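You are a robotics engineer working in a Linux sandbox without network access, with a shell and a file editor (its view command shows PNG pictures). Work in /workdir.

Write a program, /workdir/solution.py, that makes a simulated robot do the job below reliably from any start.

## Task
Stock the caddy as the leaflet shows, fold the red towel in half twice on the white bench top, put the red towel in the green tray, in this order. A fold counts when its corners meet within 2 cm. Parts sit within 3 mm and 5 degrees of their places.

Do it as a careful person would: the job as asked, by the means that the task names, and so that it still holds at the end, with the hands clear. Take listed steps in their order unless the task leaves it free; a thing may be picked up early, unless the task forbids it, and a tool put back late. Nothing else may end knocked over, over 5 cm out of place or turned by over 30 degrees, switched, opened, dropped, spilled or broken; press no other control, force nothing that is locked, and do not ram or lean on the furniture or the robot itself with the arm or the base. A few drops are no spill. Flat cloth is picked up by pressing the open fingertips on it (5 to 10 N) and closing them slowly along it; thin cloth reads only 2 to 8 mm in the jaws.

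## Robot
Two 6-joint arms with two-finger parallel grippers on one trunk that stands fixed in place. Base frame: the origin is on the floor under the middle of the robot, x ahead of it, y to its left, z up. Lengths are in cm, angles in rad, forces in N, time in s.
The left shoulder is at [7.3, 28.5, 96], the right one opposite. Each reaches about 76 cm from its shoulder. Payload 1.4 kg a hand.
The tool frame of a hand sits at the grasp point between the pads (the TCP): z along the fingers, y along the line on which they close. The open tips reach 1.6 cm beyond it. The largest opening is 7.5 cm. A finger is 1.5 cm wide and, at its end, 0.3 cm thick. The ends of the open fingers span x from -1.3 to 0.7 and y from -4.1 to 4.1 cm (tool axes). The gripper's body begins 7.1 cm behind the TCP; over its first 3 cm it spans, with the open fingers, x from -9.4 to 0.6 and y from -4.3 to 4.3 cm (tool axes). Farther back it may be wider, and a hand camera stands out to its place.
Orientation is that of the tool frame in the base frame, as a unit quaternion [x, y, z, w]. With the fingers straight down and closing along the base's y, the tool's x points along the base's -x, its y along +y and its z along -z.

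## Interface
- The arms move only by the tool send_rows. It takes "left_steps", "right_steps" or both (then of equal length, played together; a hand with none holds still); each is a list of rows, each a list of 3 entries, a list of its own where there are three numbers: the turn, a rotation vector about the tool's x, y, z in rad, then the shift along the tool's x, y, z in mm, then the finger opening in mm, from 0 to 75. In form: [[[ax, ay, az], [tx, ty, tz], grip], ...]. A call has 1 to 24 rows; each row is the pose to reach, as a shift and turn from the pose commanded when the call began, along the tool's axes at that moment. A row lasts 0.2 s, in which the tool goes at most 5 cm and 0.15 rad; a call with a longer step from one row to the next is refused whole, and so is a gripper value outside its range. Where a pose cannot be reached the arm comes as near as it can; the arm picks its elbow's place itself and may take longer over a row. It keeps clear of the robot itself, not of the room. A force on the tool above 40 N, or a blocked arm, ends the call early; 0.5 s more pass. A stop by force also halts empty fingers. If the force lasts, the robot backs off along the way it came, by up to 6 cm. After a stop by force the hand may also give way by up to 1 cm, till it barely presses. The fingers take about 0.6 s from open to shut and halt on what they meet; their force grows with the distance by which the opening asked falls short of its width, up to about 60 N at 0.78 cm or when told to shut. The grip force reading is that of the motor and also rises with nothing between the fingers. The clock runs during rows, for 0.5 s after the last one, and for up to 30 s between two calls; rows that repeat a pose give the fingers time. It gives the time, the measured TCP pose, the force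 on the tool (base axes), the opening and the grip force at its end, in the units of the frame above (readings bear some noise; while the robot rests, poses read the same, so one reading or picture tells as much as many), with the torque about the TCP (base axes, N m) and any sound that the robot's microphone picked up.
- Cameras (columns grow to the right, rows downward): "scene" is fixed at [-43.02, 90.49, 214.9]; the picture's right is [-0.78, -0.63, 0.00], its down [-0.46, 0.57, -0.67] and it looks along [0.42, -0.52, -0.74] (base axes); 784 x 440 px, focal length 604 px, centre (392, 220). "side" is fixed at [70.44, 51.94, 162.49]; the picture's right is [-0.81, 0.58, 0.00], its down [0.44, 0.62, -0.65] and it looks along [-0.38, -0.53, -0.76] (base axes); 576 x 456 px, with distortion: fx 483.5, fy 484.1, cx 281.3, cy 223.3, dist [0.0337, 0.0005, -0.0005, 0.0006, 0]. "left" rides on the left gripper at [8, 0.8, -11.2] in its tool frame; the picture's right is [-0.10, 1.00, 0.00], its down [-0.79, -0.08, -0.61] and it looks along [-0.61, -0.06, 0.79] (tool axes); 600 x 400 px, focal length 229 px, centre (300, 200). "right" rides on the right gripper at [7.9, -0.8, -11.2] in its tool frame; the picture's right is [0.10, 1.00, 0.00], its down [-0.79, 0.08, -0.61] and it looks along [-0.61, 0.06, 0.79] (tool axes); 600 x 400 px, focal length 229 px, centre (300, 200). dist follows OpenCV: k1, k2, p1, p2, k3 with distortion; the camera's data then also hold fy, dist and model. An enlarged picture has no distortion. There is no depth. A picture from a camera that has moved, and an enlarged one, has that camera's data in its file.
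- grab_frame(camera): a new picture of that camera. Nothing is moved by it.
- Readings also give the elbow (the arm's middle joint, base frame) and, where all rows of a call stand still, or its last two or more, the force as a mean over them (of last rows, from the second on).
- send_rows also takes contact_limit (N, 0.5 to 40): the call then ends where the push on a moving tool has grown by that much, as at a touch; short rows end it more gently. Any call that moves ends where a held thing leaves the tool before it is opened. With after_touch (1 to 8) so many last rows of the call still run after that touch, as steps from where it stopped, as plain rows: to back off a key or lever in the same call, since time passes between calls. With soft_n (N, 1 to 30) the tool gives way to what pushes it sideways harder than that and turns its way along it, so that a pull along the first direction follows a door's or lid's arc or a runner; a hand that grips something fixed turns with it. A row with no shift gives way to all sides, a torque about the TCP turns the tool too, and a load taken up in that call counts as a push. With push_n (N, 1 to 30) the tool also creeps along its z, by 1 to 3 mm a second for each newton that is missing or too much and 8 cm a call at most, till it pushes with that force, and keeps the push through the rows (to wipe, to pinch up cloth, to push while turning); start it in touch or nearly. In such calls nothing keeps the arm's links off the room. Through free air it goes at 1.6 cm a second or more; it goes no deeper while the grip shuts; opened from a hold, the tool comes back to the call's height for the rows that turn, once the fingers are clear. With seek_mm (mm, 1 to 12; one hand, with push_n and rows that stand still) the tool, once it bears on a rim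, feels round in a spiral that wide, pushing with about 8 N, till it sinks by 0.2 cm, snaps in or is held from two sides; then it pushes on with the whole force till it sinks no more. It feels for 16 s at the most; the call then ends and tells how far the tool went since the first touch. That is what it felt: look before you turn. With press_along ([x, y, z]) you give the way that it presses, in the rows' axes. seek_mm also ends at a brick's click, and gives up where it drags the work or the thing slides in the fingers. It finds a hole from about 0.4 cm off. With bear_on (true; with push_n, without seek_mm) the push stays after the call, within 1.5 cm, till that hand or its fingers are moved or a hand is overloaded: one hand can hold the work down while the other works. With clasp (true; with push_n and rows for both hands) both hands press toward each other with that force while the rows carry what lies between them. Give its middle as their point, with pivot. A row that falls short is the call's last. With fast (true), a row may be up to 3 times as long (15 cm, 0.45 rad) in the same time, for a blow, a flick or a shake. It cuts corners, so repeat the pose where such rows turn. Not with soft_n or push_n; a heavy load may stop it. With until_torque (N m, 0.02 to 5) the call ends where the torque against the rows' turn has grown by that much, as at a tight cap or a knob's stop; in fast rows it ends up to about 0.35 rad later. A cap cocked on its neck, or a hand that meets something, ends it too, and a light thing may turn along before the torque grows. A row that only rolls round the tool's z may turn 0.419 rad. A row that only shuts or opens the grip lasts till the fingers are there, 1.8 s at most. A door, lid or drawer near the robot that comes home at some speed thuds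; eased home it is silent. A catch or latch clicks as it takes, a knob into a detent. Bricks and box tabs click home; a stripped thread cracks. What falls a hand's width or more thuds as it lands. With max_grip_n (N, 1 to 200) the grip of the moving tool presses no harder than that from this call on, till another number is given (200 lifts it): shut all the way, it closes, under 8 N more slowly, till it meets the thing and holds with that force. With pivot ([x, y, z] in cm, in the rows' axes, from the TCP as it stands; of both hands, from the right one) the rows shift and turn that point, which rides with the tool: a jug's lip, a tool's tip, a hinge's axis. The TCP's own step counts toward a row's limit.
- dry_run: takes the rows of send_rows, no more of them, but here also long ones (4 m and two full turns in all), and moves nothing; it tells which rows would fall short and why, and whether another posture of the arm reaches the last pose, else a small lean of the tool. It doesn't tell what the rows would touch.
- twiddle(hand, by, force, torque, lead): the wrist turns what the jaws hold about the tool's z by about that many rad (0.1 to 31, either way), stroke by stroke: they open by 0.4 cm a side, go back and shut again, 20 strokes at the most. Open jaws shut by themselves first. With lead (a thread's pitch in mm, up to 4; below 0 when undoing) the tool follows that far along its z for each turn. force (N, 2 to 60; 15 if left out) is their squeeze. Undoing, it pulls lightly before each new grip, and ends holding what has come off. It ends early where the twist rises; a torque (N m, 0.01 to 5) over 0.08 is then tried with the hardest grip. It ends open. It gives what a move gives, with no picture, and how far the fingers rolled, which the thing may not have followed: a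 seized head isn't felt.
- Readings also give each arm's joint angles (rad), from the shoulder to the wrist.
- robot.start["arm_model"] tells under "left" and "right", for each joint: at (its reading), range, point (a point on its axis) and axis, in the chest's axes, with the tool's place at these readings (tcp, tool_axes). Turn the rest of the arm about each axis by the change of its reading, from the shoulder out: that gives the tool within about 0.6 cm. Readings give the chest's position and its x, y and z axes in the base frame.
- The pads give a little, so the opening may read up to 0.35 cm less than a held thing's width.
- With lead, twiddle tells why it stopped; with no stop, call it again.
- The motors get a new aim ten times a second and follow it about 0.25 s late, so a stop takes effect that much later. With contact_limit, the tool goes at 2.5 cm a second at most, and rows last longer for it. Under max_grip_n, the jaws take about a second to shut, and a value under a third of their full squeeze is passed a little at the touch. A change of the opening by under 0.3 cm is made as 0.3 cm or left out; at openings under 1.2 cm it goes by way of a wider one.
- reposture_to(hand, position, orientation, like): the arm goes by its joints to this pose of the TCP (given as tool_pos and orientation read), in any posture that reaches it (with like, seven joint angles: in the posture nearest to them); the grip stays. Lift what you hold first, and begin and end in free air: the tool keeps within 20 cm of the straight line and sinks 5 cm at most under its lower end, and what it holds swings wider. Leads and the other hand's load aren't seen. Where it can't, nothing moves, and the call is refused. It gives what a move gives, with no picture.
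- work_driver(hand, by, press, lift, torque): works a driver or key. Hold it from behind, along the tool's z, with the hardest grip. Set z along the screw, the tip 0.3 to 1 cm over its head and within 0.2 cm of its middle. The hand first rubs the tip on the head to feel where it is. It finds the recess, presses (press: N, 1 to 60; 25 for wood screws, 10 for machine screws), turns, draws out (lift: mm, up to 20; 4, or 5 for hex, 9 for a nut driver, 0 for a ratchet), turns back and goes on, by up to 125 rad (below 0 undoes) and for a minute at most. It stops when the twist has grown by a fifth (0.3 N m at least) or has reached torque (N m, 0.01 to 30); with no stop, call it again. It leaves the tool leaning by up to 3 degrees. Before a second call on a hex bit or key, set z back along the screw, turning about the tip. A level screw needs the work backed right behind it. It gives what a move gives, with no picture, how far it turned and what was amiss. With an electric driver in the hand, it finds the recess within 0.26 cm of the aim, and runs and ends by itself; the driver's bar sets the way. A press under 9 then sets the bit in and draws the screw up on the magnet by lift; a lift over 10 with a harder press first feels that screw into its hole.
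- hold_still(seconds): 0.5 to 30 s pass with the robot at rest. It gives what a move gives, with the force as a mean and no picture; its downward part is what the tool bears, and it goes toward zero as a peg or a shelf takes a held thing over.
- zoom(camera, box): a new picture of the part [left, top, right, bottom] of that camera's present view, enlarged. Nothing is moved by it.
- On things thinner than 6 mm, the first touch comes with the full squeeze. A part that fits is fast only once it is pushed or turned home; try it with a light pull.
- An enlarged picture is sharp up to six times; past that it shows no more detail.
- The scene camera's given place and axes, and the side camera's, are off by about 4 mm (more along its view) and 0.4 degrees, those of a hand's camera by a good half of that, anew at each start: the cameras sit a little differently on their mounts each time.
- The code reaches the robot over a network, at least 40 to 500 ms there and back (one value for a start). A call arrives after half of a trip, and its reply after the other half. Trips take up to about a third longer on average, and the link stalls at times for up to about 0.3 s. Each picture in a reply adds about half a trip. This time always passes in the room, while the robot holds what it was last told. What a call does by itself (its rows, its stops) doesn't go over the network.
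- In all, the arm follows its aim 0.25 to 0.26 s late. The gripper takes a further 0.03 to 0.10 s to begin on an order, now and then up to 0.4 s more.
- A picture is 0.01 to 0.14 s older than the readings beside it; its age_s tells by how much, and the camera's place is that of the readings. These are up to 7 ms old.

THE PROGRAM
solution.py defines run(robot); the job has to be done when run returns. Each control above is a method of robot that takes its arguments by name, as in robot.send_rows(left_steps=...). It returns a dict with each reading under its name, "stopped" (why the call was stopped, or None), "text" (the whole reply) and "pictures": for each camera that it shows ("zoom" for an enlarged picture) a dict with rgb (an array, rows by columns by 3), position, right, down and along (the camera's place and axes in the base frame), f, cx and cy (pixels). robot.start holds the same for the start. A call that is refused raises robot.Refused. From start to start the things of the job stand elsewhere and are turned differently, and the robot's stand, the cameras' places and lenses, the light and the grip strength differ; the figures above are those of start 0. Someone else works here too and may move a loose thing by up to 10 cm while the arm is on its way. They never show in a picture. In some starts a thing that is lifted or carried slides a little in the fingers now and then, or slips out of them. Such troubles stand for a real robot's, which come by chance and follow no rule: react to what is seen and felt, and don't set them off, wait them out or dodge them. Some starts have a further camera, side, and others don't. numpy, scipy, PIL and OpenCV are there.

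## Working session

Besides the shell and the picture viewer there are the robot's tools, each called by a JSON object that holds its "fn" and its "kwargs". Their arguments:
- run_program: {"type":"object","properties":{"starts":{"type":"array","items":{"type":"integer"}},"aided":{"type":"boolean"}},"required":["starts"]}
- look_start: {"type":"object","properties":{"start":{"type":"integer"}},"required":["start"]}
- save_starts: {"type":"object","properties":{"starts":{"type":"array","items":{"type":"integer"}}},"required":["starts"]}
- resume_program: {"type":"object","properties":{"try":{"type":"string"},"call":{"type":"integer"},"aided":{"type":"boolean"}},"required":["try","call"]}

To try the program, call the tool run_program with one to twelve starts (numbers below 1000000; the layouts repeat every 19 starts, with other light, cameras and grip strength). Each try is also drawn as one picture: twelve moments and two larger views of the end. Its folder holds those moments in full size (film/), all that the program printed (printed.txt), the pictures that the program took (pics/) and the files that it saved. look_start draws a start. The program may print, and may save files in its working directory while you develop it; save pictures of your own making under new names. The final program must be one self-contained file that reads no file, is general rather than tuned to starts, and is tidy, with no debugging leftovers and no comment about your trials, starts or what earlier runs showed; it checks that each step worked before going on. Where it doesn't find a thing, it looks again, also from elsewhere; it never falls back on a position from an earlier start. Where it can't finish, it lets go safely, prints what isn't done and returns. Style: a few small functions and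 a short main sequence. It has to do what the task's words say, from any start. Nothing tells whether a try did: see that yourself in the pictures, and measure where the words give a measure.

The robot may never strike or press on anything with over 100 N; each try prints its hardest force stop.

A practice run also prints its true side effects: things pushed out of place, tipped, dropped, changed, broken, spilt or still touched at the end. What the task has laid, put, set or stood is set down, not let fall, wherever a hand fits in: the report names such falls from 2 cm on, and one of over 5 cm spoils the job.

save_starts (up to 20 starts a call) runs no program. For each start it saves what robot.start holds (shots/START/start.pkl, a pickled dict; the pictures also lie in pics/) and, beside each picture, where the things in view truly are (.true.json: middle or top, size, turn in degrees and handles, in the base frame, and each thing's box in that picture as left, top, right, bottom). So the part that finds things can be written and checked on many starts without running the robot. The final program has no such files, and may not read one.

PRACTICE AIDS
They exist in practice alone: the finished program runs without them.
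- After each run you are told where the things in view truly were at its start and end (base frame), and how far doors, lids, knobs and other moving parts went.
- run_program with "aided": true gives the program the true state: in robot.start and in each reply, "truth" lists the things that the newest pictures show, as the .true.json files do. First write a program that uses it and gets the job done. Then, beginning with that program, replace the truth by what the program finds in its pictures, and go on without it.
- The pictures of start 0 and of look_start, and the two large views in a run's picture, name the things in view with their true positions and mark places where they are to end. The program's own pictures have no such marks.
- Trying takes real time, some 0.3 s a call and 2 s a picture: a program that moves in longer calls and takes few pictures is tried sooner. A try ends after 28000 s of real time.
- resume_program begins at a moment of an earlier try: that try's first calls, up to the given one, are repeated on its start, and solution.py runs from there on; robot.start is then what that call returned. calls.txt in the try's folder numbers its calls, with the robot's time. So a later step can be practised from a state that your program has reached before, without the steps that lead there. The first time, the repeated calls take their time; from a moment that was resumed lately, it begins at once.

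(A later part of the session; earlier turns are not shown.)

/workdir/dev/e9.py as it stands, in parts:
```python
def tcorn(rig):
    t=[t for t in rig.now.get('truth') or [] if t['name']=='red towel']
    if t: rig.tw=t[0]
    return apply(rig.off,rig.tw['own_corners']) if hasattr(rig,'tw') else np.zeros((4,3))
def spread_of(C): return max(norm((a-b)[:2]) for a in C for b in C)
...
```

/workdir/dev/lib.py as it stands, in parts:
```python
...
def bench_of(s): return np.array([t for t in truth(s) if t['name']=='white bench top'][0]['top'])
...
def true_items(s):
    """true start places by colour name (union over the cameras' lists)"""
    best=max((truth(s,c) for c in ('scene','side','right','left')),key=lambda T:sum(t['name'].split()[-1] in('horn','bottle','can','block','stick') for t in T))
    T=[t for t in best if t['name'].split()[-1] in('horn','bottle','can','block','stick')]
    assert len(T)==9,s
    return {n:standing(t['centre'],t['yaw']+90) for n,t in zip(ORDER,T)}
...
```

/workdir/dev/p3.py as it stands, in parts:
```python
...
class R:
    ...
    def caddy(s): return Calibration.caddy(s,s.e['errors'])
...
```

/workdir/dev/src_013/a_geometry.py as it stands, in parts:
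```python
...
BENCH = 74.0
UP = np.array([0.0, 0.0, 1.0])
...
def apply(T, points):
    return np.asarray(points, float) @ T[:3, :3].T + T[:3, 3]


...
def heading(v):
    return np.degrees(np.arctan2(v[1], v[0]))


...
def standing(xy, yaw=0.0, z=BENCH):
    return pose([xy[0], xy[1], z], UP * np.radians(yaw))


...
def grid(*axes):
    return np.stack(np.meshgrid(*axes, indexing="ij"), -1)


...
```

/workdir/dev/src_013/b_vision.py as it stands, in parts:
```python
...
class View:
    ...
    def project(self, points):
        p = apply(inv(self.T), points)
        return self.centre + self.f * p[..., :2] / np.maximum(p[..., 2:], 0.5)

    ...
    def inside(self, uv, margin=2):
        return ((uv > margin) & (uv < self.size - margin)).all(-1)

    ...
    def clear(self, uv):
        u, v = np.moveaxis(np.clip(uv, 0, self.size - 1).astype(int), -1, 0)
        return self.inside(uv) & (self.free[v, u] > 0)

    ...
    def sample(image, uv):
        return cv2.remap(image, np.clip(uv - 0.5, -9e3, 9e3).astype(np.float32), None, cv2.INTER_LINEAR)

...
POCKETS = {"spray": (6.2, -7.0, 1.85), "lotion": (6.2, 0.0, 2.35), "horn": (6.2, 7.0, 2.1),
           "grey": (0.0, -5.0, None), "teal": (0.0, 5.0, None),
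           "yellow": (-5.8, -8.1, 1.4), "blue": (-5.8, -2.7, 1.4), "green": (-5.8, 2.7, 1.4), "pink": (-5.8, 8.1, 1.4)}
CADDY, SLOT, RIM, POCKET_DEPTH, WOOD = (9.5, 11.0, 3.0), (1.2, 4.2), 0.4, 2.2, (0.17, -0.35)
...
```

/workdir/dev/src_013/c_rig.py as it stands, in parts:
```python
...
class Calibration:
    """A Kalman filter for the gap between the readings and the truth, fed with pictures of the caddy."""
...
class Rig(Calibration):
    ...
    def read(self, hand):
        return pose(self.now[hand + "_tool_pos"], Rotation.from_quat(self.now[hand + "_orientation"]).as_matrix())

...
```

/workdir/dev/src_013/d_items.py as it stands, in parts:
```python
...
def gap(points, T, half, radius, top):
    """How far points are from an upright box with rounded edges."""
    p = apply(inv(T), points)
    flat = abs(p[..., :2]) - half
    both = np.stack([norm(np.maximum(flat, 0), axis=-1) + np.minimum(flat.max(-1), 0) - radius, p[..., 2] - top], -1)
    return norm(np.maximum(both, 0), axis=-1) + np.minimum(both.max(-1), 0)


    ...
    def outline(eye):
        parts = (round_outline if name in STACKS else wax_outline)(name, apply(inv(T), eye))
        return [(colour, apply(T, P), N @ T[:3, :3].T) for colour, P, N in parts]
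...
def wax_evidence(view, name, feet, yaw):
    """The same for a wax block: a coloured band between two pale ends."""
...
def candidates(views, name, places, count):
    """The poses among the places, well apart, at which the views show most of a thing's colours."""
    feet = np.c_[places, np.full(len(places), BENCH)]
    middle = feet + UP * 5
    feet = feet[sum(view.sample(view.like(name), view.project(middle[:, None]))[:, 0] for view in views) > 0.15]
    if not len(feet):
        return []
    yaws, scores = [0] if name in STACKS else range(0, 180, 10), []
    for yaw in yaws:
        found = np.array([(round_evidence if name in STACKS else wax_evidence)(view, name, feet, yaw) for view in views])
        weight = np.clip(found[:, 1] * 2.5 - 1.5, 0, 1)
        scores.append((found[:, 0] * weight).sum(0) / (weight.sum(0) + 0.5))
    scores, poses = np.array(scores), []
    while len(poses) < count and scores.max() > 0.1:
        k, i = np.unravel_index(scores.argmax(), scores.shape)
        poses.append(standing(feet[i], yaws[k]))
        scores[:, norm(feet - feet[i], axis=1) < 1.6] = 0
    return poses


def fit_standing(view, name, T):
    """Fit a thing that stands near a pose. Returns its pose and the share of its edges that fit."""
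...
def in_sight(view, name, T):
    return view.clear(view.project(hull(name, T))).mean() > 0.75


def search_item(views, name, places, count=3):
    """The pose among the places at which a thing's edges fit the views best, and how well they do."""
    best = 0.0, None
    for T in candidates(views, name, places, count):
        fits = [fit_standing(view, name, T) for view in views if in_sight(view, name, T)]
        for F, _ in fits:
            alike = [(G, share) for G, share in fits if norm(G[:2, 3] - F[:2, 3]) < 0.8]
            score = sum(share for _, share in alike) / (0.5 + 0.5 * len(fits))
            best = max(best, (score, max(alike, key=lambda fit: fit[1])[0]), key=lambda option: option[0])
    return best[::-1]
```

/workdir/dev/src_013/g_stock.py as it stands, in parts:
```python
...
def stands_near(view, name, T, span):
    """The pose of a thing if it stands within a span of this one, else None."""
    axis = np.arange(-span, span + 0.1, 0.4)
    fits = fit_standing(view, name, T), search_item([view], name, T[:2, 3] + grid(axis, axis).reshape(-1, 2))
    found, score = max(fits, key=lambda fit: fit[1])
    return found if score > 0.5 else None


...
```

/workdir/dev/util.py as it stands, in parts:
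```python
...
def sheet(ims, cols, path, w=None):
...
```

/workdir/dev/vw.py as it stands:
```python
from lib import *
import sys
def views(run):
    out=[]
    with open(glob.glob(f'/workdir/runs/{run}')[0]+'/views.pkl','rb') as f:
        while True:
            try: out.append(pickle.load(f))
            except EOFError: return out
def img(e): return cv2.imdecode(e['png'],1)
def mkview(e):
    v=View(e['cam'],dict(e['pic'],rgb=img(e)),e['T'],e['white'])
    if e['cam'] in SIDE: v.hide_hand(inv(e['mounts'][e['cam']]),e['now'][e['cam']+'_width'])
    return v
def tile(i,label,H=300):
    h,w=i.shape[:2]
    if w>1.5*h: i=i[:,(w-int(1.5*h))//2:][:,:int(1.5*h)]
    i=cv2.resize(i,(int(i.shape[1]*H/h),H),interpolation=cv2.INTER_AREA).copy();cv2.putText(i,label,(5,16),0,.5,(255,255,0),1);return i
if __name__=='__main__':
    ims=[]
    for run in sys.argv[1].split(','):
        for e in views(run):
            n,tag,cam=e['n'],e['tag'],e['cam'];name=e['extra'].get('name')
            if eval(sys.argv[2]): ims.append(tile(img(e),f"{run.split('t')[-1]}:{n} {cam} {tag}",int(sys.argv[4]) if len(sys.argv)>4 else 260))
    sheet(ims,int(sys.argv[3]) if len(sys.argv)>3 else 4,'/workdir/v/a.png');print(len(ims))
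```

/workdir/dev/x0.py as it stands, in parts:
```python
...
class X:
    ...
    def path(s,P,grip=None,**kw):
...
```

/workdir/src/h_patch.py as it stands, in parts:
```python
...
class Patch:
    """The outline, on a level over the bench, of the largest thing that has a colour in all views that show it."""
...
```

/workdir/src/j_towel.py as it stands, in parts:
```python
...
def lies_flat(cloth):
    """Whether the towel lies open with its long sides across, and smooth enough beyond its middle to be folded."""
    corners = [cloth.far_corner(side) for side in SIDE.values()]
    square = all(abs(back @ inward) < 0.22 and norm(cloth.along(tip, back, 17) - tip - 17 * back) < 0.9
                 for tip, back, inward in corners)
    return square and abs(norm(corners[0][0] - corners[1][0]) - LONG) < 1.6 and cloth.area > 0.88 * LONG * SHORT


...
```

```bash
cd /workdir/runs; for d in 012_* 013_* 014_*; do x=$(grep "lower False" $d/log.txt | grep -v horn | awk '{print $6}' | uniq -c | tr -s ' \n' ' '); [ -n "$x" ] && echo $d $x; done; grep -h -B1 "lower False \(lotion\|yellow\|pink\|blue\)" 014_*/log.txt | grep -v "^--" | cut -d']' -f2- | sed 's/foot.*err/err/; s/array//' | cut -c1-170 | head -30
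```

```text
012_start25 3 pink
012_start26 1 yellow 3 pink
012_start27 1 yellow
012_start28 7 yellow
012_start31 1 lotion 1 blue
012_start34 1 spray
013_start38 1 blue 1 pink
013_start40 1 lotion 3 teal 1 yellow
013_start41 1 yellow 1 green
013_start44 2 yellow
013_start45 1 yellow
013_start46 3 lotion
013_start47 1 yellow
013_start50 4 lotion 1 grey 2 yellow
013_start52 4 yellow 4 blue 3 pink
013_start56 1 pink
014_start57 3 lotion 1 yellow 4 blue
014_start59 1 spray 2 lotion
014_start61 1 yellow 1 green
014_start63 1 pink
014_start66 3 pink
014_start69 1 spray 2 lotion
014_start72 3 lotion 2 yellow 1 green
014_start75 1 blue
   sight lotion err [0.09 0.14 0.02] tilt 0.5 1
   lower False lotion 7 [ 0.22 -0.12  0.71] [ 0.06 -0.1  -0.06] [ 0.03 -0.07 -0.11] [ 0.04 -0.08 -0.11] [ 0.09 -0.18 -0.14] true (([-0. , -0.3,  0. ]), 1)
   sight lotion err [0.06 0.12 0.01] tilt 0.4 0
   lower False lotion 7 [-0.04  0.05  0.58] [ 0.11 -0.08 -0.06] [ 0.11 -0.06 -0.09] [ 0.11 -0.16 -0.08] [ 0.25 -0.3  -0.16] true (([ 0.1, -0.4,  0. ]), 1)
   sight lotion err [ 0.05  0.08 -0.03] tilt 0.4 1
   lower False lotion 7 [0.03 0.03 0.33] [ 0.27 -0.03  0.01] [ 0.18 -0.06 -0.12] [ 0.18 -0.1  -0.11] [ 0.42 -0.17 -0.16] true (([ 0.3, -0.2,  0. ]), 2)
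   sight yellow err [ 0.    0.02 -0.  ] tilt 0.5 0
   lower False yellow 7 [0.05 0.17 0.36] [ 0.22 -0.08 -0.07] [ 0.26 -0.04 -0.06] [ 0.24 -0.11 -0.09] [ 0.66 -0.37 -0.07] true (([ 0.7 , -0.2 , -0.05]), 1)
   sight blue err [0.02 0.27 0.07] tilt 1.1 1
   lower False blue 7 [-0.03  0.01  0.37] [-0.01 -0.04  0.  ] [ 0.04 -0.05 -0.02] [ 0.07 -0.07 -0.04] [ 0.18 -0.3  -0.07] true (([ 0.1 , -0.4 , -0.05]), 2)
   sight blue err [0.02 0.26 0.1 ] tilt 0.7 1
   lower False blue 7 [-0.03 -0.03  0.34] [ 0.02 -0.05  0.05] [ 0.01 -0.15  0.02] [ 0.07 -0.05 -0.01] [ 0.16 -0.29 -0.05] true (([ 0.1 , -0.5 , -0.05]), 1)
   sight blue err [0.11 0.22 0.03] tilt 1.7 2
   lower False blue 7 [-0.03  0.    0.34] [ 0.08 -0.04  0.02] [ 0.08 -0.01 -0.02] [ 0.09 -0.04 -0.03] [ 0.2  -0.26 -0.05] true (([-0.  , -0.5 , -0.05]), 2)
   sight blue err [0.12 0.29 0.05] tilt 0.5 0
   lower False blue 7 [ 0.16 -0.01  0.45] [ 0.07 -0.16  0.03] [ 0.13  0.01 -0.  ] [ 0.08 -0.14 -0.02] [ 0.39 -0.31 -0.03] true (([ 0.2 , -0.6 , -0.05]), 1)
   sight lotion err [ 0.05 -0.01 -0.09] tilt 1.5 1
   lower False lotion 7 [ 0.05 -0.07  0.51] [ 0.1   0.04 -0.21] [ 0.62 -0.03 -0.15] [ 0.56  0.25 -0.16] [ 0.73  0.26 -0.2 ] true (([ 0.5, -0.1, -0.1]), 3)
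   sight lotion err [ 0.03  0.04 -0.01] tilt 0.1 1
   lower False lotion 7 [ 0.12 -0.11  0.32] [ 0.08 -0.02  0.12] [ 0.23 -0.06 -0.2 ] [ 0.47  0.09 -0.21] [ 1.35  0.08 -0.17] true (([ 1.1,  0. , -0.1]), 4)
   sight yellow err [ 0.03  0.18 -0.08] tilt 1.0 1
   lower False yellow 7 [-0.13  0.05  0.28] [ 0.25 -0.05 -0.1 ] [ 0.2  -0.2  -0.19] [ 0.23 -0.18 -0.24] [ 0.59 -0.23 -0.24] true (([ 0.5 , -0.3 , -0.05]), 3)
   sight pink err [ 0.09 -0.19 -0.01] tilt 0.4 1
   lower False pink 7 [0.03 0.05 0.45] [ 0.11  0.04 -0.06] [ 0.13  0.05 -0.08] [ 0.09  0.14 -0.1 ] [ 0.27  0.14 -0.1 ] true (([ 0.1 ,  0.5 , -0.05]), 2)
   sight pink err [ 0.08 -0.22  0.01] tilt 0.2 0
   lower False pink 7 [-0.02 -0.1   0.4 ] [0.18 0.23 0.01] [0.2  0.2  0.01] [ 0.21  0.16 -0.05] [ 0.48  0.02 -0.03] true (([ 0.3 ,  0.5 , -0.05]), 1)
   sight pink err [ 0.05 -0.24  0.03] tilt 0.3 0
   lower False pink 7 [ 0.01 -0.02  0.44] [0.09 0.   0.01] [ 0.08  0.14 -0.07] [ 0.1  -0.08 -0.09] [ 0.16  0.03 -0.04] true (([ 0.1 ,  0.4 , -0.05]), 1)
   sight pink err [-0.05 -0.24  0.06] tilt 0.5 0
   lower False pink 7 [-0.01  0.12  0.23] [0.12 0.08 0.  ] [ 0.12  0.11 -0.04] [ 0.18 -0.08 -0.04] [ 0.79  0.12 -0.08] true (([ 0.7 ,  0.5 , -0.05]), 2)
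```

```bash
cd /workdir/dev; python3 vw.py 014_start59,013_start40 "tag=='sight' and name=='horn' and n<36 and cam=='right'" 4 300; d=../runs/014_start59; grep -n -B3 -m2 "BLOCKED" $d/log.txt | cut -c1-120; ls $d; sed -n 1,3p $d/calls.txt; grep -n "" $d/calls.txt | sed -n 105,125p | cut -c1-200
```

```text
4
26-[208 287 p36]   sight horn foot [-18.16   6.69  17.98] dheld [0. 0. 0.] 0.0 err [ 2.56 -1.04  4.95] tilt 24.9 24
27-[220 302 p38]   sight NO CADDY
28-[220 302 p38] REFIND
29:[222 304 p38] BLOCKED sight rise travel
30-[239 332 p42]   sight horn foot [-18.52   6.97  17.79] dheld [0. 0. 0.] 0.0 err [ 3.01 -1.27  4.79] tilt 26.4 28
31-[251 350 p44]   sight NO CADDY
32-[251 350 p44] REFIND
33:[252 352 p44] BLOCKED sight rise travel
calls.txt
film
film.png
log.txt
pics
printed.txt
solution.py
views.pkl
1 0.1 s zoom
2 3.7 s send_rows
3 6.3 s hold_still
105:105 151.1 s send_rows
106:106 152.0 s send_rows
107:107 152.8 s send_rows
108:108 153.7 s send_rows
109:109 157.7 s send_rows
110:110 159.0 s send_rows
111:111 160.1 s send_rows
112:112 160.9 s send_rows
113:113 163.6 s hold_still
114:114 163.7 s zoom
115:115 165.0 s send_rows
116:116 166.1 s send_rows
117:117 166.9 s send_rows
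118:118 167.8 s send_rows
119:119 168.7 s send_rows
120:120 169.6 s send_rows
121:121 173.4 s send_rows
122:122 174.7 s send_rows
123:123 175.6 s send_rows
124:124 176.5 s send_rows
125:125 179.1 s hold_still
```

View /workdir/v/a.png

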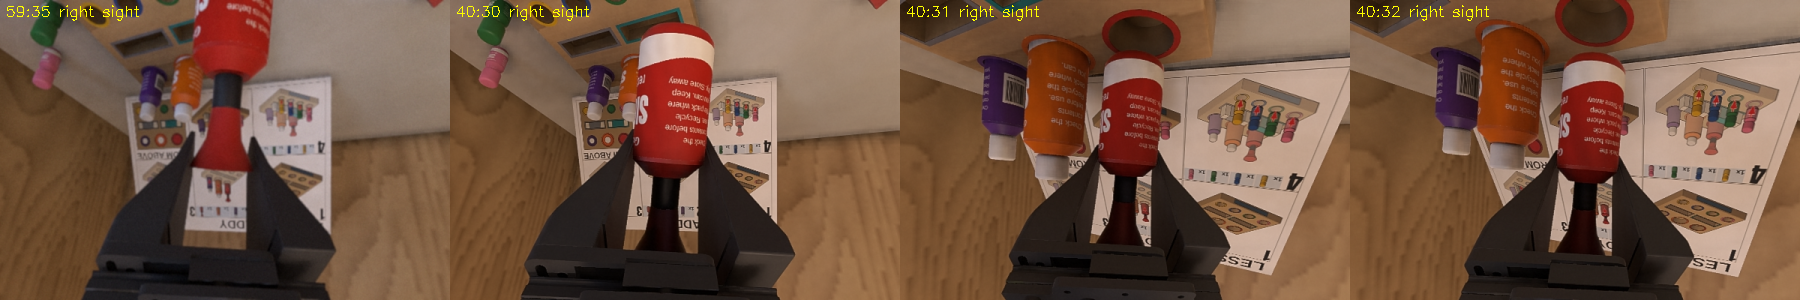

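```bash
cd /workdir/runs; for d in 0{08,09,10,11,12,13,14}_*; do [ -f $d/log.txt ] || continue; x=$(sed '/STOCKED\|FAILED/q' $d/log.txt | grep "SLID\|left the tool\|thud\|PUTBACK\|LOOKAGAIN\|take .* False" | cut -d']' -f2- | sed 's/stopped in row//; s/; the comm.*//' | tr -s ' ' | cut -c1-62 | awk '!s[$1 $2]++' | tr '\n' ';'); [ -n "$x" ] && echo $d $x | cut -c1-420; done; ls -d 0{08,09,10,11,12,13,14}_* | cut -c1-3 | uniq -c | tr '\n' ' '; sed -n 22,26p 014_start59/log.txt | cut -c1-150; python3 - <<'E'
import sys;sys.path.insert(0,'/workdir/dev')
import os;os.chdir('/workdir/dev')
from vw import *
V=views('014_start59');print([(e['n'],e['tag'],e['now']['right_width'],e['now']['t']) for e in V[33:38]])
E
```

```text
011_start14 LOOKAGAIN horn [0.2 0.55];
011_start15 STOP 5 (right hand): the held thing left the tool; STOP 6 (right hand): the held thing left the tool; LOOKAGAIN teal None; take teal False 3.99 0.1 moved [0. 0.] tilt 12;
011_start4 PUTBACK green;
011_start6 STOP 7 (right hand): the held thing left the tool;
011_start9 LOOKAGAIN pink [-0.56 -0.79];
012_start19 SLID spray [ 0. -0.01 0. 0.16 -0. 0.34]; SLID horn [ 0. -0.02 0. 0.13 0.14 -0.1 ];
012_start21 SLID spray [ 0. -0.02 0. 0.16 -0. 0.16]; SLID horn [ 0. -0. 0. 0.21 -0.01 0.15]; PUTBACK horn; STOP 7 (right hand): the held thing left the tool;
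012_start25 LOOKAGAIN horn None; take horn False 5.82 0.0 moved [0. 0.] tilt 12; LOOKAGAIN green [-1.42 0.65];
012_start26 SLID pink [ 0. 0.04 0. -0.01 0.01 0.01];
012_start27 PUTBACK horn; SLID pink [ 0. -0.01 0. -0.05 -0.03 0.24];
012_start28 PUTBACK yellow;
012_start31 SLID lotion [ 0. -0. 0. 0.33 -0.03 0.34];
012_start34 PUTBACK spray; SLID horn [ 0. 0.03 0. 0. 0. -0.01]; STOP 1 (right hand): the held thing left the tool; take blue False 4.36 0.0 moved [1.32 0.34] tilt 21; LOOKAGAIN blue [0.36 0.01];
013_start40 SLID spray [ 0. -0.04 0. 0.21 -0.02 0.31]; SLID horn [ 0. -0.03 0. 0.35 -0.03 0.32];
013_start41 PUTBACK horn; SLID yellow [ 0. 0.03 0. -0.03 -0. -0.08];
013_start42 PUTBACK horn;
013_start45 SLID green [ 0. -0.02 0. 0.02 0.05 0.12];
013_start46 PUTBACK horn;
013_start47 SLID horn [ 0. -0.07 0. -0.1 -0. 0.01];
013_start52 LOOKAGAIN horn [0.47 0.52];
013_start53 LOOKAGAIN horn [ 0.33 -0.03];
013_start56 SLID pink [ 0. 0.04 0. -0.05 -0.02 -0.1 ];
014_start59 SLID spray [ 0. -0.02 0. 0.33 0.01 0.24]; SLID lotion [ 0. -0.01 0. 0.15 -0.02 0.22]; PUTBACK horn; LOOKAGAIN horn None; take horn False 5.87 0.0 moved [0. 0.] tilt 13;
014_start63 PUTBACK horn;
014_start64 PUTBACK horn;
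014_start65 SLID spray [ 0. 0. 0. 0.12 -0.03 0.3 ]; LOOKAGAIN horn None; take horn False 5.83 0.1 moved [0. 0.] tilt 13; PUTBACK horn; STOP 7 (right hand): the held thing left the tool;
014_start66 SLID lotion [ 0. 0. 0. 0.22 -0.01 0.23]; SLID horn [ 0. -0.07 0. -0.1 0.01 -0.01];
014_start69 STOP 5 (right hand): the held thing left the tool; SLID horn [ 0. -0.03 0. 0.02 0.01 0.03];
014_start71 LOOKAGAIN horn [0.28 0.32];
      1 008       1 009       1 010      12 011      12 012      12 013      12 014 [179 250 p32]   sight lotion foot [0.   0.04 1.93] dheld [0.17 0.01 0.65] 0.5 err [ 0.09  0.04 -0.17] tilt 0.1 1
[185 256 p32]   lower True lotion 6 [ 0.13 -0.11  1.21] [0.16 0.12 0.92] [-0.17  0.   -0.68] [-0.07 -0.1  -0.79] [-0.07 -0.07 -2.09] true (array([-0.1
[192 262 p33]   seated True (array([-0.2, -0.1, -2.2]), 0)
[201 276 p35] take horn True 3.89 40.1 moved [-0.02 -0.26] tilt 56
[208 287 p36]   sight horn foot [-18.16   6.69  17.98] dheld [0. 0. 0.] 0.0 err [ 2.56 -1.04  4.95] tilt 24.9 24
[(33, 'take', 5.8, 195.9), (34, 'take', 3.89, 201.1), (35, 'sight', 3.36, 208.4), (36, 'sight', 3.36, 216.9), (37, 'sight', 3.36, 219.8)]
```

```bash
cd /workdir/runs; for d in 011_start15 011_start6 012_start21 012_start34 014_start65 014_start69; do echo == $d; sed '/STOCKED\|FAILED/q' $d/log.txt | grep -B2 -A1 "left the tool" | sed 's/stopped in row//; s/; the comm.*//; s/array//; s/foot.*dheld//' | tr -s ' ' | cut -c1-120 | head -9; done; echo; cat 0{11,12,13,14}_*/log.txt | grep "take .* True" | sed 's/.*take //; s/True.*moved//' | tr -d '[]' | awk '{d=sqrt($2*$2+$3*$3); if(d>1) print}'
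```

```text
== 011_start15
[182 190 p30] seated True (([-0.2 , -0.1 , -2.25]), 0)
[190 197 p31] take teal True 2.15 35.7 moved [ 0.05 -0.01] tilt 7
[192 198 p31] STOP 5 (right hand): the held thing left the tool
[201 207 p34] survey {'teal': [37.1, -60.0], 'yellow': [39.4, -39.2], 'blue': [54.7, -20.6], 'green': [46.2, -47.3], 'pi
[210 215 p35] take teal True 2.15 36.1 moved [0.01 0.11] tilt 7
[212 217 p35] STOP 6 (right hand): the held thing left the tool
[232 240 p44] survey {'teal': [34.8, -55.3], 'yellow': [39.4, -39.2], 'blue': [54.7, -20.6], 'green': [46.3, -47.2], 'pi
== 011_start6
[78 94 p21] seated True (([-0.3 , 0.1 , -2.25]), 0)
[88 103 p22] take lotion True 4.4 36.4 moved [-0.06 -0.07] tilt 21
[91 105 p22] STOP 7 (right hand): the held thing left the tool
[107 123 p28] survey {'lotion': [33.8, -32.0], 'horn': [53.0, -9.2], 'teal': [36.2, -45.9], 'yellow': [37.4, -13.6], 'bl
== 012_start21
[385 499 p51] seated True (([-0.1 , 0.1 , -2.25]), 0)
[398 514 p52] take teal True 2.14 39.2 moved [-0.07 -0.02] tilt 21
[401 519 p52] STOP 7 (right hand): the held thing left the tool
[412 535 p55] survey {'teal': [39.4, -48.8], 'yellow': [49.1, -22.9], 'blue': [45.8, -4.9], 'green': [55.4, -39.8], 'pin
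== 012_start34
[359 462 p50] lower True yellow 6 [0.1 0.08 0.83] [-0.01 0.28 0.43] [-0.07 -0.13 -0.18] [-0.1 0.04 -0.82] [-0.13 0.02 -2
[365 472 p51] seated True (([-0.1 , -0.1 , -2.25]), 0)
[376 490 p52] STOP 1 (right hand): the held thing left the tool
[377 492 p52] take blue False 4.36 0.0 moved [1.32 0.34] tilt 21
== 014_start65
[308 435 p58] survey {'horn': [28.5, -47.2], 'teal': [35.0, -61.2], 'yellow': [30.7, -14.1], 'blue': [29.0, -27.3], 'gre
[319 446 p60] take horn True 4.03 35.9 moved [-0.16 0.17] tilt 22
[322 449 p60] STOP 7 (right hand): the held thing left the tool
[332 467 p63] survey {'horn': [28.3, -45.9], 'teal': [35.3, -61.5], 'yellow': [30.7, -14.1], 'blue': [29.0, -27.2], 'gre
== 014_start69
[43 59 p14] survey {'spray': [42.0, -30.4], 'lotion': [34.5, -11.8], 'horn': [41.8, -22.3], 'teal': [45.2, -51.3], 'yell
[56 76 p16] take spray True 3.38 35.4 moved [0.09 0.34] tilt 28
[59 79 p16] STOP 5 (right hand): the held thing left the tool
[69 96 p19] survey {'spray': [41.3, -30.7], 'lotion': [34.6, -11.8], 'horn': [41.9, -22.3], 'teal': [45.2, -51.3], 'yell

green  -1.42  0.65 tilt 21
horn  -0.98  0.44 tilt 49
```

```bash
cd /workdir/dev; cat > q12.py <<'E'
from vw import *
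ims=[]
for run in ('013_start46','014_start65'):
    V=views(run);T=standing((55.3,-54.6),20) if '46' in run else None
    S=[e for e in V if e['tag']=='survey']
    print(run,[e['n'] for e in S])
    if T is None:
        T=[e for e in V if e['extra'].get('things',{}).get('grey') is not None][0]['extra']['things']['grey']
    for e in S[:9]:
        v=mkview(e);uv=v.project(apply(T,UP*3))
        if v.inside(uv,5):
            c=cv2.getRectSubPix(img(e),(110,90),tuple(uv));ims.append(tile(c,f"{run[-2:]} {e['n']} {fit_standing(v,'grey',T)[1]:.2f}",220))
sheet(ims,6,'/workdir/v/a.png')
E
python3 q12.py
```

```text
013_start46 [11, 12, 13, 14, 15, 16, 17, 18, 19, 41, 42, 43, 44, 45, 46, 47, 48, 49, 58, 59, 60, 61, 62, 63, 64, 65, 66, 73, 74, 75, 76, 77, 78, 79, 80, 81, 82, 83, 84, 85, 86, 87, 88, 89, 90, 91, 92, 93, 94, 95, 96, 97, 98, 99, 100, 101, 102, 103, 104, 105, 106, 107, 108]
014_start65 [11, 12, 13, 14, 15, 16, 17, 18, 19, 32, 33, 34, 35, 36, 37, 38, 39, 40, 49, 50, 51, 52, 53, 54, 55, 56, 57, 60, 61, 62]
```

View /workdir/v/a.png

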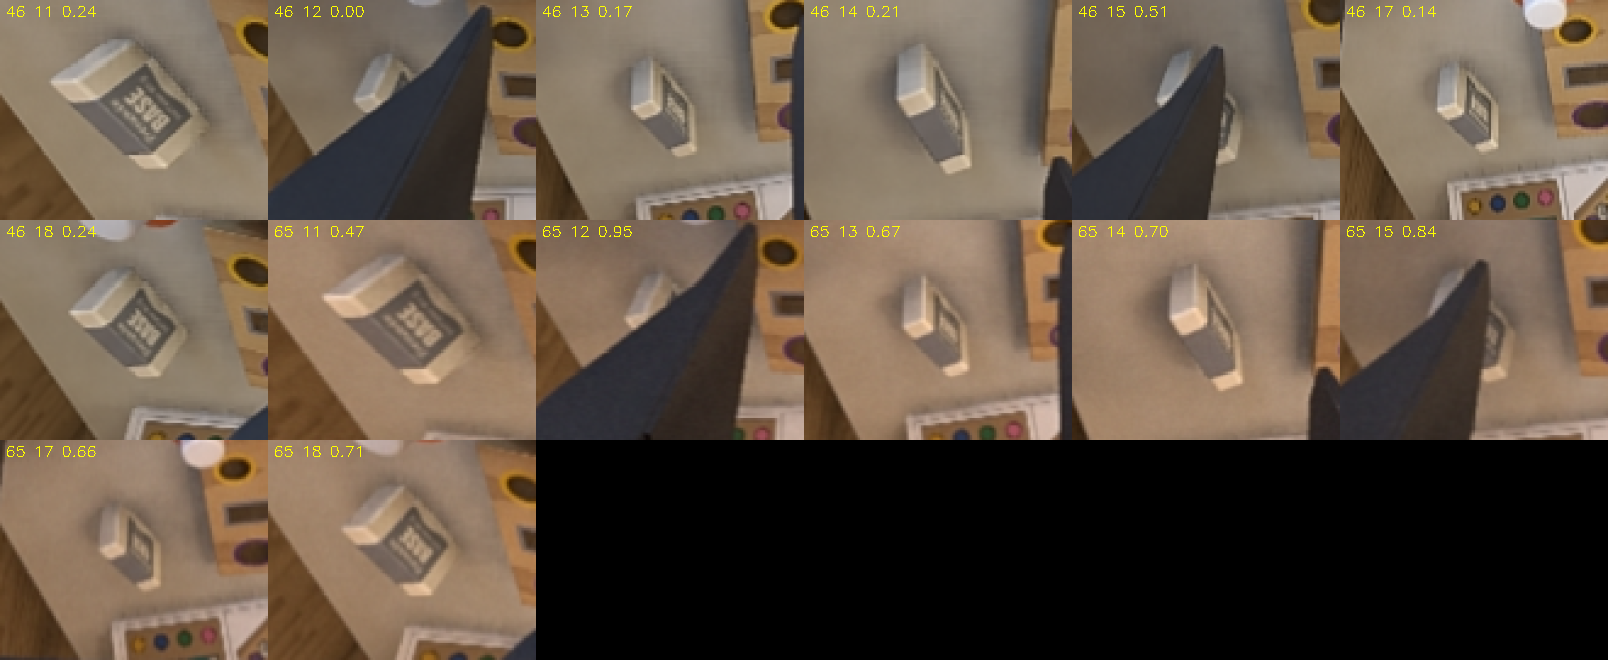

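```bash
cd /workdir/dev; grep -h "survey" ../runs/013_start46/log.txt | cut -c1-260 | head -3; cat > q12.py <<'E'
from vw import *
V=views('013_start46');T=standing((55.6,-54.6),110)
vs=[mkview(e) for e in V[11:20]]
for v in vs:
    F,s=fit_standing(v,'grey',T);print(in_sight(v,'grey',T),F[:2,3],round(heading(F[:,0])),round(s,2),np.ravel(wax_evidence(v,'grey',F[None,:3,3],heading(F[:,0]))))
places = grid(np.arange(16, 74, 0.5), np.arange(-72, 12, 0.5), [BENCH]).reshape(-1, 3)
c=Calibration(V[11]['mounts']);c.errors=V[11]['errors'];print(c.caddy()[:2,3])
places = places[gap(places, c.caddy(), CADDY[:2], 0, 0) > 0.5, :2]
for k in (3,6,9):
    print([(t[:2,3],round(heading(t[:,0]))) for t in candidates(vs[:k],'grey',places,6)]);r=search_item(vs[:k],'grey',places);print(r[0] is not None and r[0][:2,3],r[1])
E
python3 q12.py
```

```text
[67 117 p20] survey {'spray': [37.6, -36.4], 'lotion': [35.6, -45.6], 'horn': [29.1, -47.3], 'teal': [35.1, -61.2], 'yellow': [30.9, -14.2], 'blue': [29.1, -27.3], 'green': [28.4, -53.4], 'pink': [37.1, -23.5]}
[325 530 p50] survey {'horn': [28.3, -46.8], 'teal': [35.4, -61.6], 'yellow': [31.0, -14.0], 'blue': [29.2, -27.3], 'green': [28.5, -53.4], 'pink': [37.1, -23.3]}
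[470 802 p67] survey {'horn': [28.6, -47.3], 'teal': [35.4, -61.5], 'yellow': [31.1, -14.4], 'blue': [29.2, -27.2], 'green': [28.5, -53.4], 'pink': [37.1, -23.3]}
True [ 55.26 -54.47] 108 0.69 [0.24 1.  ]
False [ 55.33 -54.64] 112 1.0 [0. 0.]
True [ 55.48 -54.96] 110 0.66 [0.24 1.  ]
True [ 55.76 -54.72] 110 0.68 [0.31 1.  ]
False [ 55.49 -54.69] 109 0.6 [0.02 0.11]
False [ 54.93 -54.08] 100 0.65 [0.   0.11]
True [ 55.36 -54.95] 109 0.56 [0.2 1. ]
True [ 54.96 -54.48] 108 0.53 [0.16 1.  ]
False [ 55.6 -54.6] 110 0.0 [0. 0.]
[ 52.23 -35.55]
[(array([22. ,  6.5]), 20), (array([20.5,  9.5]), 90), (array([ 28.5, -28.5]), 110), (array([20.5,  7.5]), 70), (array([20.5,  5.5]), 110), (array([ 67.5, -39.5]), 170)]
[ 28.74 -28.6 ] 0.24770793318748474
[(array([22. ,  6.5]), 20), (array([ 71. , -35.5]), 110), (array([20.5,  9.5]), 90), (array([20.5,  7.5]), 70), (array([ 28.5, -28.5]), 110), (array([20.5,  5.5]), 110)]
[ 71.48 -35.53] 0.299918994307518
[(array([20.,  6.]), 90), (array([20.5,  8. ]), 90), (array([ 28., -28.]), 60), (array([20.5, 11.5]), 100), (array([20.,  4.]), 90), (array([ 70.5, -35. ]), 120)]
[20.42  7.83] 0.28465667366981506
```

```bash
cd /workdir; python3 - <<'E'
p='src/d_items.py';s=open(p).read()
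s=s.replace('''def search_item(views, name, places, count=3):''','''def search_item(views, name, places, count=16):''')
s=s.replace('''            best = max(best, (score, max(alike, key=lambda fit: fit[1])[0]), key=lambda option: option[0])
''','''            best = max(best, (score, max(alike, key=lambda fit: fit[1])[0]), key=lambda option: option[0])
        if best[0] > 0.9:
            break
''')
s=s.replace("scores[:, norm(feet - feet[i], axis=1) < 1.6] = 0","scores[:, norm(feet - feet[i], axis=1) < 2.1] = 0")
open(p,'w').write(s)
p='src/g_stock.py';s=open(p).read()
s=s.replace("search_item([view], name, T[:2, 3] + grid(axis, axis).reshape(-1, 2))","search_item([view], name, T[:2, 3] + grid(axis, axis).reshape(-1, 2), 3)")
open(p,'w').write(s)
E
cd dev; nproc; cat > q12.py <<'E'
from vw import *
from multiprocessing import Pool
import time
cv2.setNumThreads(1)
def one(run):
    V=views(run);S=[e for e in V if e['tag']=='survey'];S=[e for k,e in enumerate(S) if e['n']==S[0]['n']+k];it=true_items(int(run.split('t')[-1])%19)
    c=Calibration(V[11]['mounts']);c.errors=V[11]['errors'];off=c.caddy()[:2,3]-(bench_of(int(run.split('t')[-1])%19)[:2]+[-8.5,-37.5])
    places = grid(np.arange(16, 74, 0.5), np.arange(-72, 12, 0.5), [BENCH]).reshape(-1, 3)
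    places = places[gap(places, c.caddy(), CADDY[:2], 0, 0) > 0.5, :2];found={};t=time.time()
    for k in range(3,len(S)+1,3):
        vs=[mkview(e) for e in S[:k]]
        for name in sorted(POCKETS, key=lambda name: name == "grey"):
            if found.get(name, (None, 0))[1] < 0.8:
                T, score = found[name] = search_item(vs, name, places)
                places = places[norm(places - T[:2, 3], axis=1) > 3.5] if score >= 0.8 else places
        if min(score for _, score in found.values()) >= 0.8: break
    bad=[(n,round(s,2),T is not None and round(norm(T[:2,3]-off-it[n][:2,3]),1)) for n,(T,s) in found.items() if T is None or s<.8 or norm(T[:2,3]-off-it[n][:2,3])>.8]
    return run,k,len(S),round(time.time()-t),bad
runs=[r.split('/')[-1] for r in sorted(glob.glob('/workdir/runs/01[234]_*'))]
with Pool(4) as p:
    for r in p.map(one,runs):
        if r[-1] or r[1]>3: print(*r)
E
OMP_NUM_THREADS=1 python3 q12.py
```

```text
2multiprocessing.pool.RemoteTraceback: 
"""
Traceback (most recent call last):
  File "/workdir/dev/q12.py", line 7, in one
    c=Calibration(V[11]['mounts']);c.errors=V[11]['errors'];off=c.caddy()[:2,3]-(bench_of(int(run.split('t')[-1])%19)[:2]+[-8.5,-37.5])
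                  ~^^^^
IndexError: list index out of range
"""

The above exception was the direct cause of the following exception:

Traceback (most recent call last):
  File "/workdir/dev/q12.py", line 21, in <module>
    for r in p.map(one,runs):
             ~~~~~^^^^^^^^^^
IndexError: list index out of range
```

```bash
cd /workdir/dev; sed -i "s/    V=views(run);S=\[e for e in V if e\['tag'\]=='survey'\];/    V=views(run);S=[e for e in V if e['tag']=='survey']\n    if not S: return run,0,0,0,[]\n    /; s/V\[11\]/S[0]/g; s/Pool(4)/Pool(2)/" q12.py; OMP_NUM_THREADS=1 timeout 570 python3 q12.py 2>&1 | tail -30 | cut -c1-200
```

```text
012_start21 9 9 3 [('green', 0.64, np.float64(0.4))]
012_start27 9 9 15 []
013_start40 6 6 2 [('green', 0.42, np.float64(0.2))]
013_start41 9 9 7 [('yellow', 0.99, np.float64(1.0))]
013_start42 3 3 3 [('spray', 0.55, np.float64(0.2))]
013_start44 3 3 4 [('green', 0.83, np.float64(1.7))]
013_start46 9 9 7 [('horn', 0.68, np.float64(1.1))]
013_start52 6 6 3 [('green', 0.86, np.float64(0.9))]
014_start59 9 9 3 [('green', 0.77, np.float64(0.3))]
014_start60 6 6 3 [('yellow', 1.02, np.float64(1.1))]
014_start61 3 3 3 [('spray', 0.56, np.float64(23.4))]
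014_start63 6 6 4 []
014_start64 3 3 2 [('lotion', 0.52, np.float64(0.1))]
014_start65 9 9 12 [('horn', 0.67, np.float64(1.2)), ('yellow', 0.88, np.float64(1.0))]
014_start72 3 3 2 [('spray', 0.6, np.float64(0.3))]
```

```bash
cd /workdir; sed -i 's/norm(feet - feet\[i\], axis=1) < 2.1\]/norm(feet - feet[i], axis=1) < (1.3 if name in STACKS else 1.8)]/' src/d_items.py; cd dev; OMP_NUM_THREADS=1 timeout 570 python3 q12.py 2>&1 | tail -30 | sed 's/np.float64//g' | cut -c1-200
```

```text
012_start21 6 9 3 []
012_start27 9 9 14 []
013_start40 6 6 3 [('green', 0.72, (0.0))]
013_start41 9 9 7 [('yellow', 0.99, (1.0))]
013_start45 3 3 2 [('green', 1.42, (0.8))]
014_start59 9 9 3 [('green', 0.77, (0.3))]
014_start60 6 6 3 [('yellow', 1.02, (1.1))]
014_start65 9 9 11 []
```

```bash
cd /workdir/dev; cat > q13.py <<'E'
from vw import *
def top(es,mid,span=30,cell=.16,level=.5):
    ax=np.arange(span,-span,-cell);P=grid(mid[0]+ax,mid[1]+ax,[74+level])[:,:,0];acc=0;w=0
    vs=[mkview(e) for e in es]
    for v in vs: uv=v.project(P);c=v.clear(uv)[...,None]*1.;acc=acc+v.sample(v.rgb,uv)*c;w=w+c
    im=np.uint8(acc/np.maximum(w,1)).copy();px=lambda p:(int((mid[1]+span-p[1])/cell),int((mid[0]+span-p[0])/cell))
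    return im,px,vs
def pairs(run,cond):
    V=views(run);return [(a,b) for a,b in zip(V,V[1:]) if a['cam']=='left' and b['cam']=='right' and a['now']['t']>=b['now']['t']-3 and a['at']['left'][2,3]>99 and cond(a)]
def tc(e):
    t=[t for t in e['truth'] or [] if t['name']=='red towel'];return apply(e['extra']['off'],t[0]['own_corners']) if t else np.zeros((0,3))
if __name__=='__main__':
  ims=[]
  for run,k in eval(sys.argv[1]):
    a,b=pairs(run,lambda e:e['tag']==sys.argv[2])[k];C=tc(a);im,px,vs=top((a,b),C.mean(0))
    p=Patch(vs,'towel',.5,C.mean(0))
    for q in p.outline[::6]: cv2.circle(im,px(q),1,(255,255,0),-1)
    for i,c in enumerate(C): cv2.putText(im,str(i),px(c),0,.5,(0,0,255),2)
    ims.append(tile(im,f'{run[-2:]} {a["n"]} {lies_flat(p)} {p.whole}',375))
  sheet(ims,4,'/workdir/v/a.png')
E
python3 q13.py "[('014_start%d'%s,k) for s,k in((60,0),(60,1),(64,0),(63,0),(69,0),(71,1),(72,1),(72,0))]" 'after spread'
```

```text
(no output)
```

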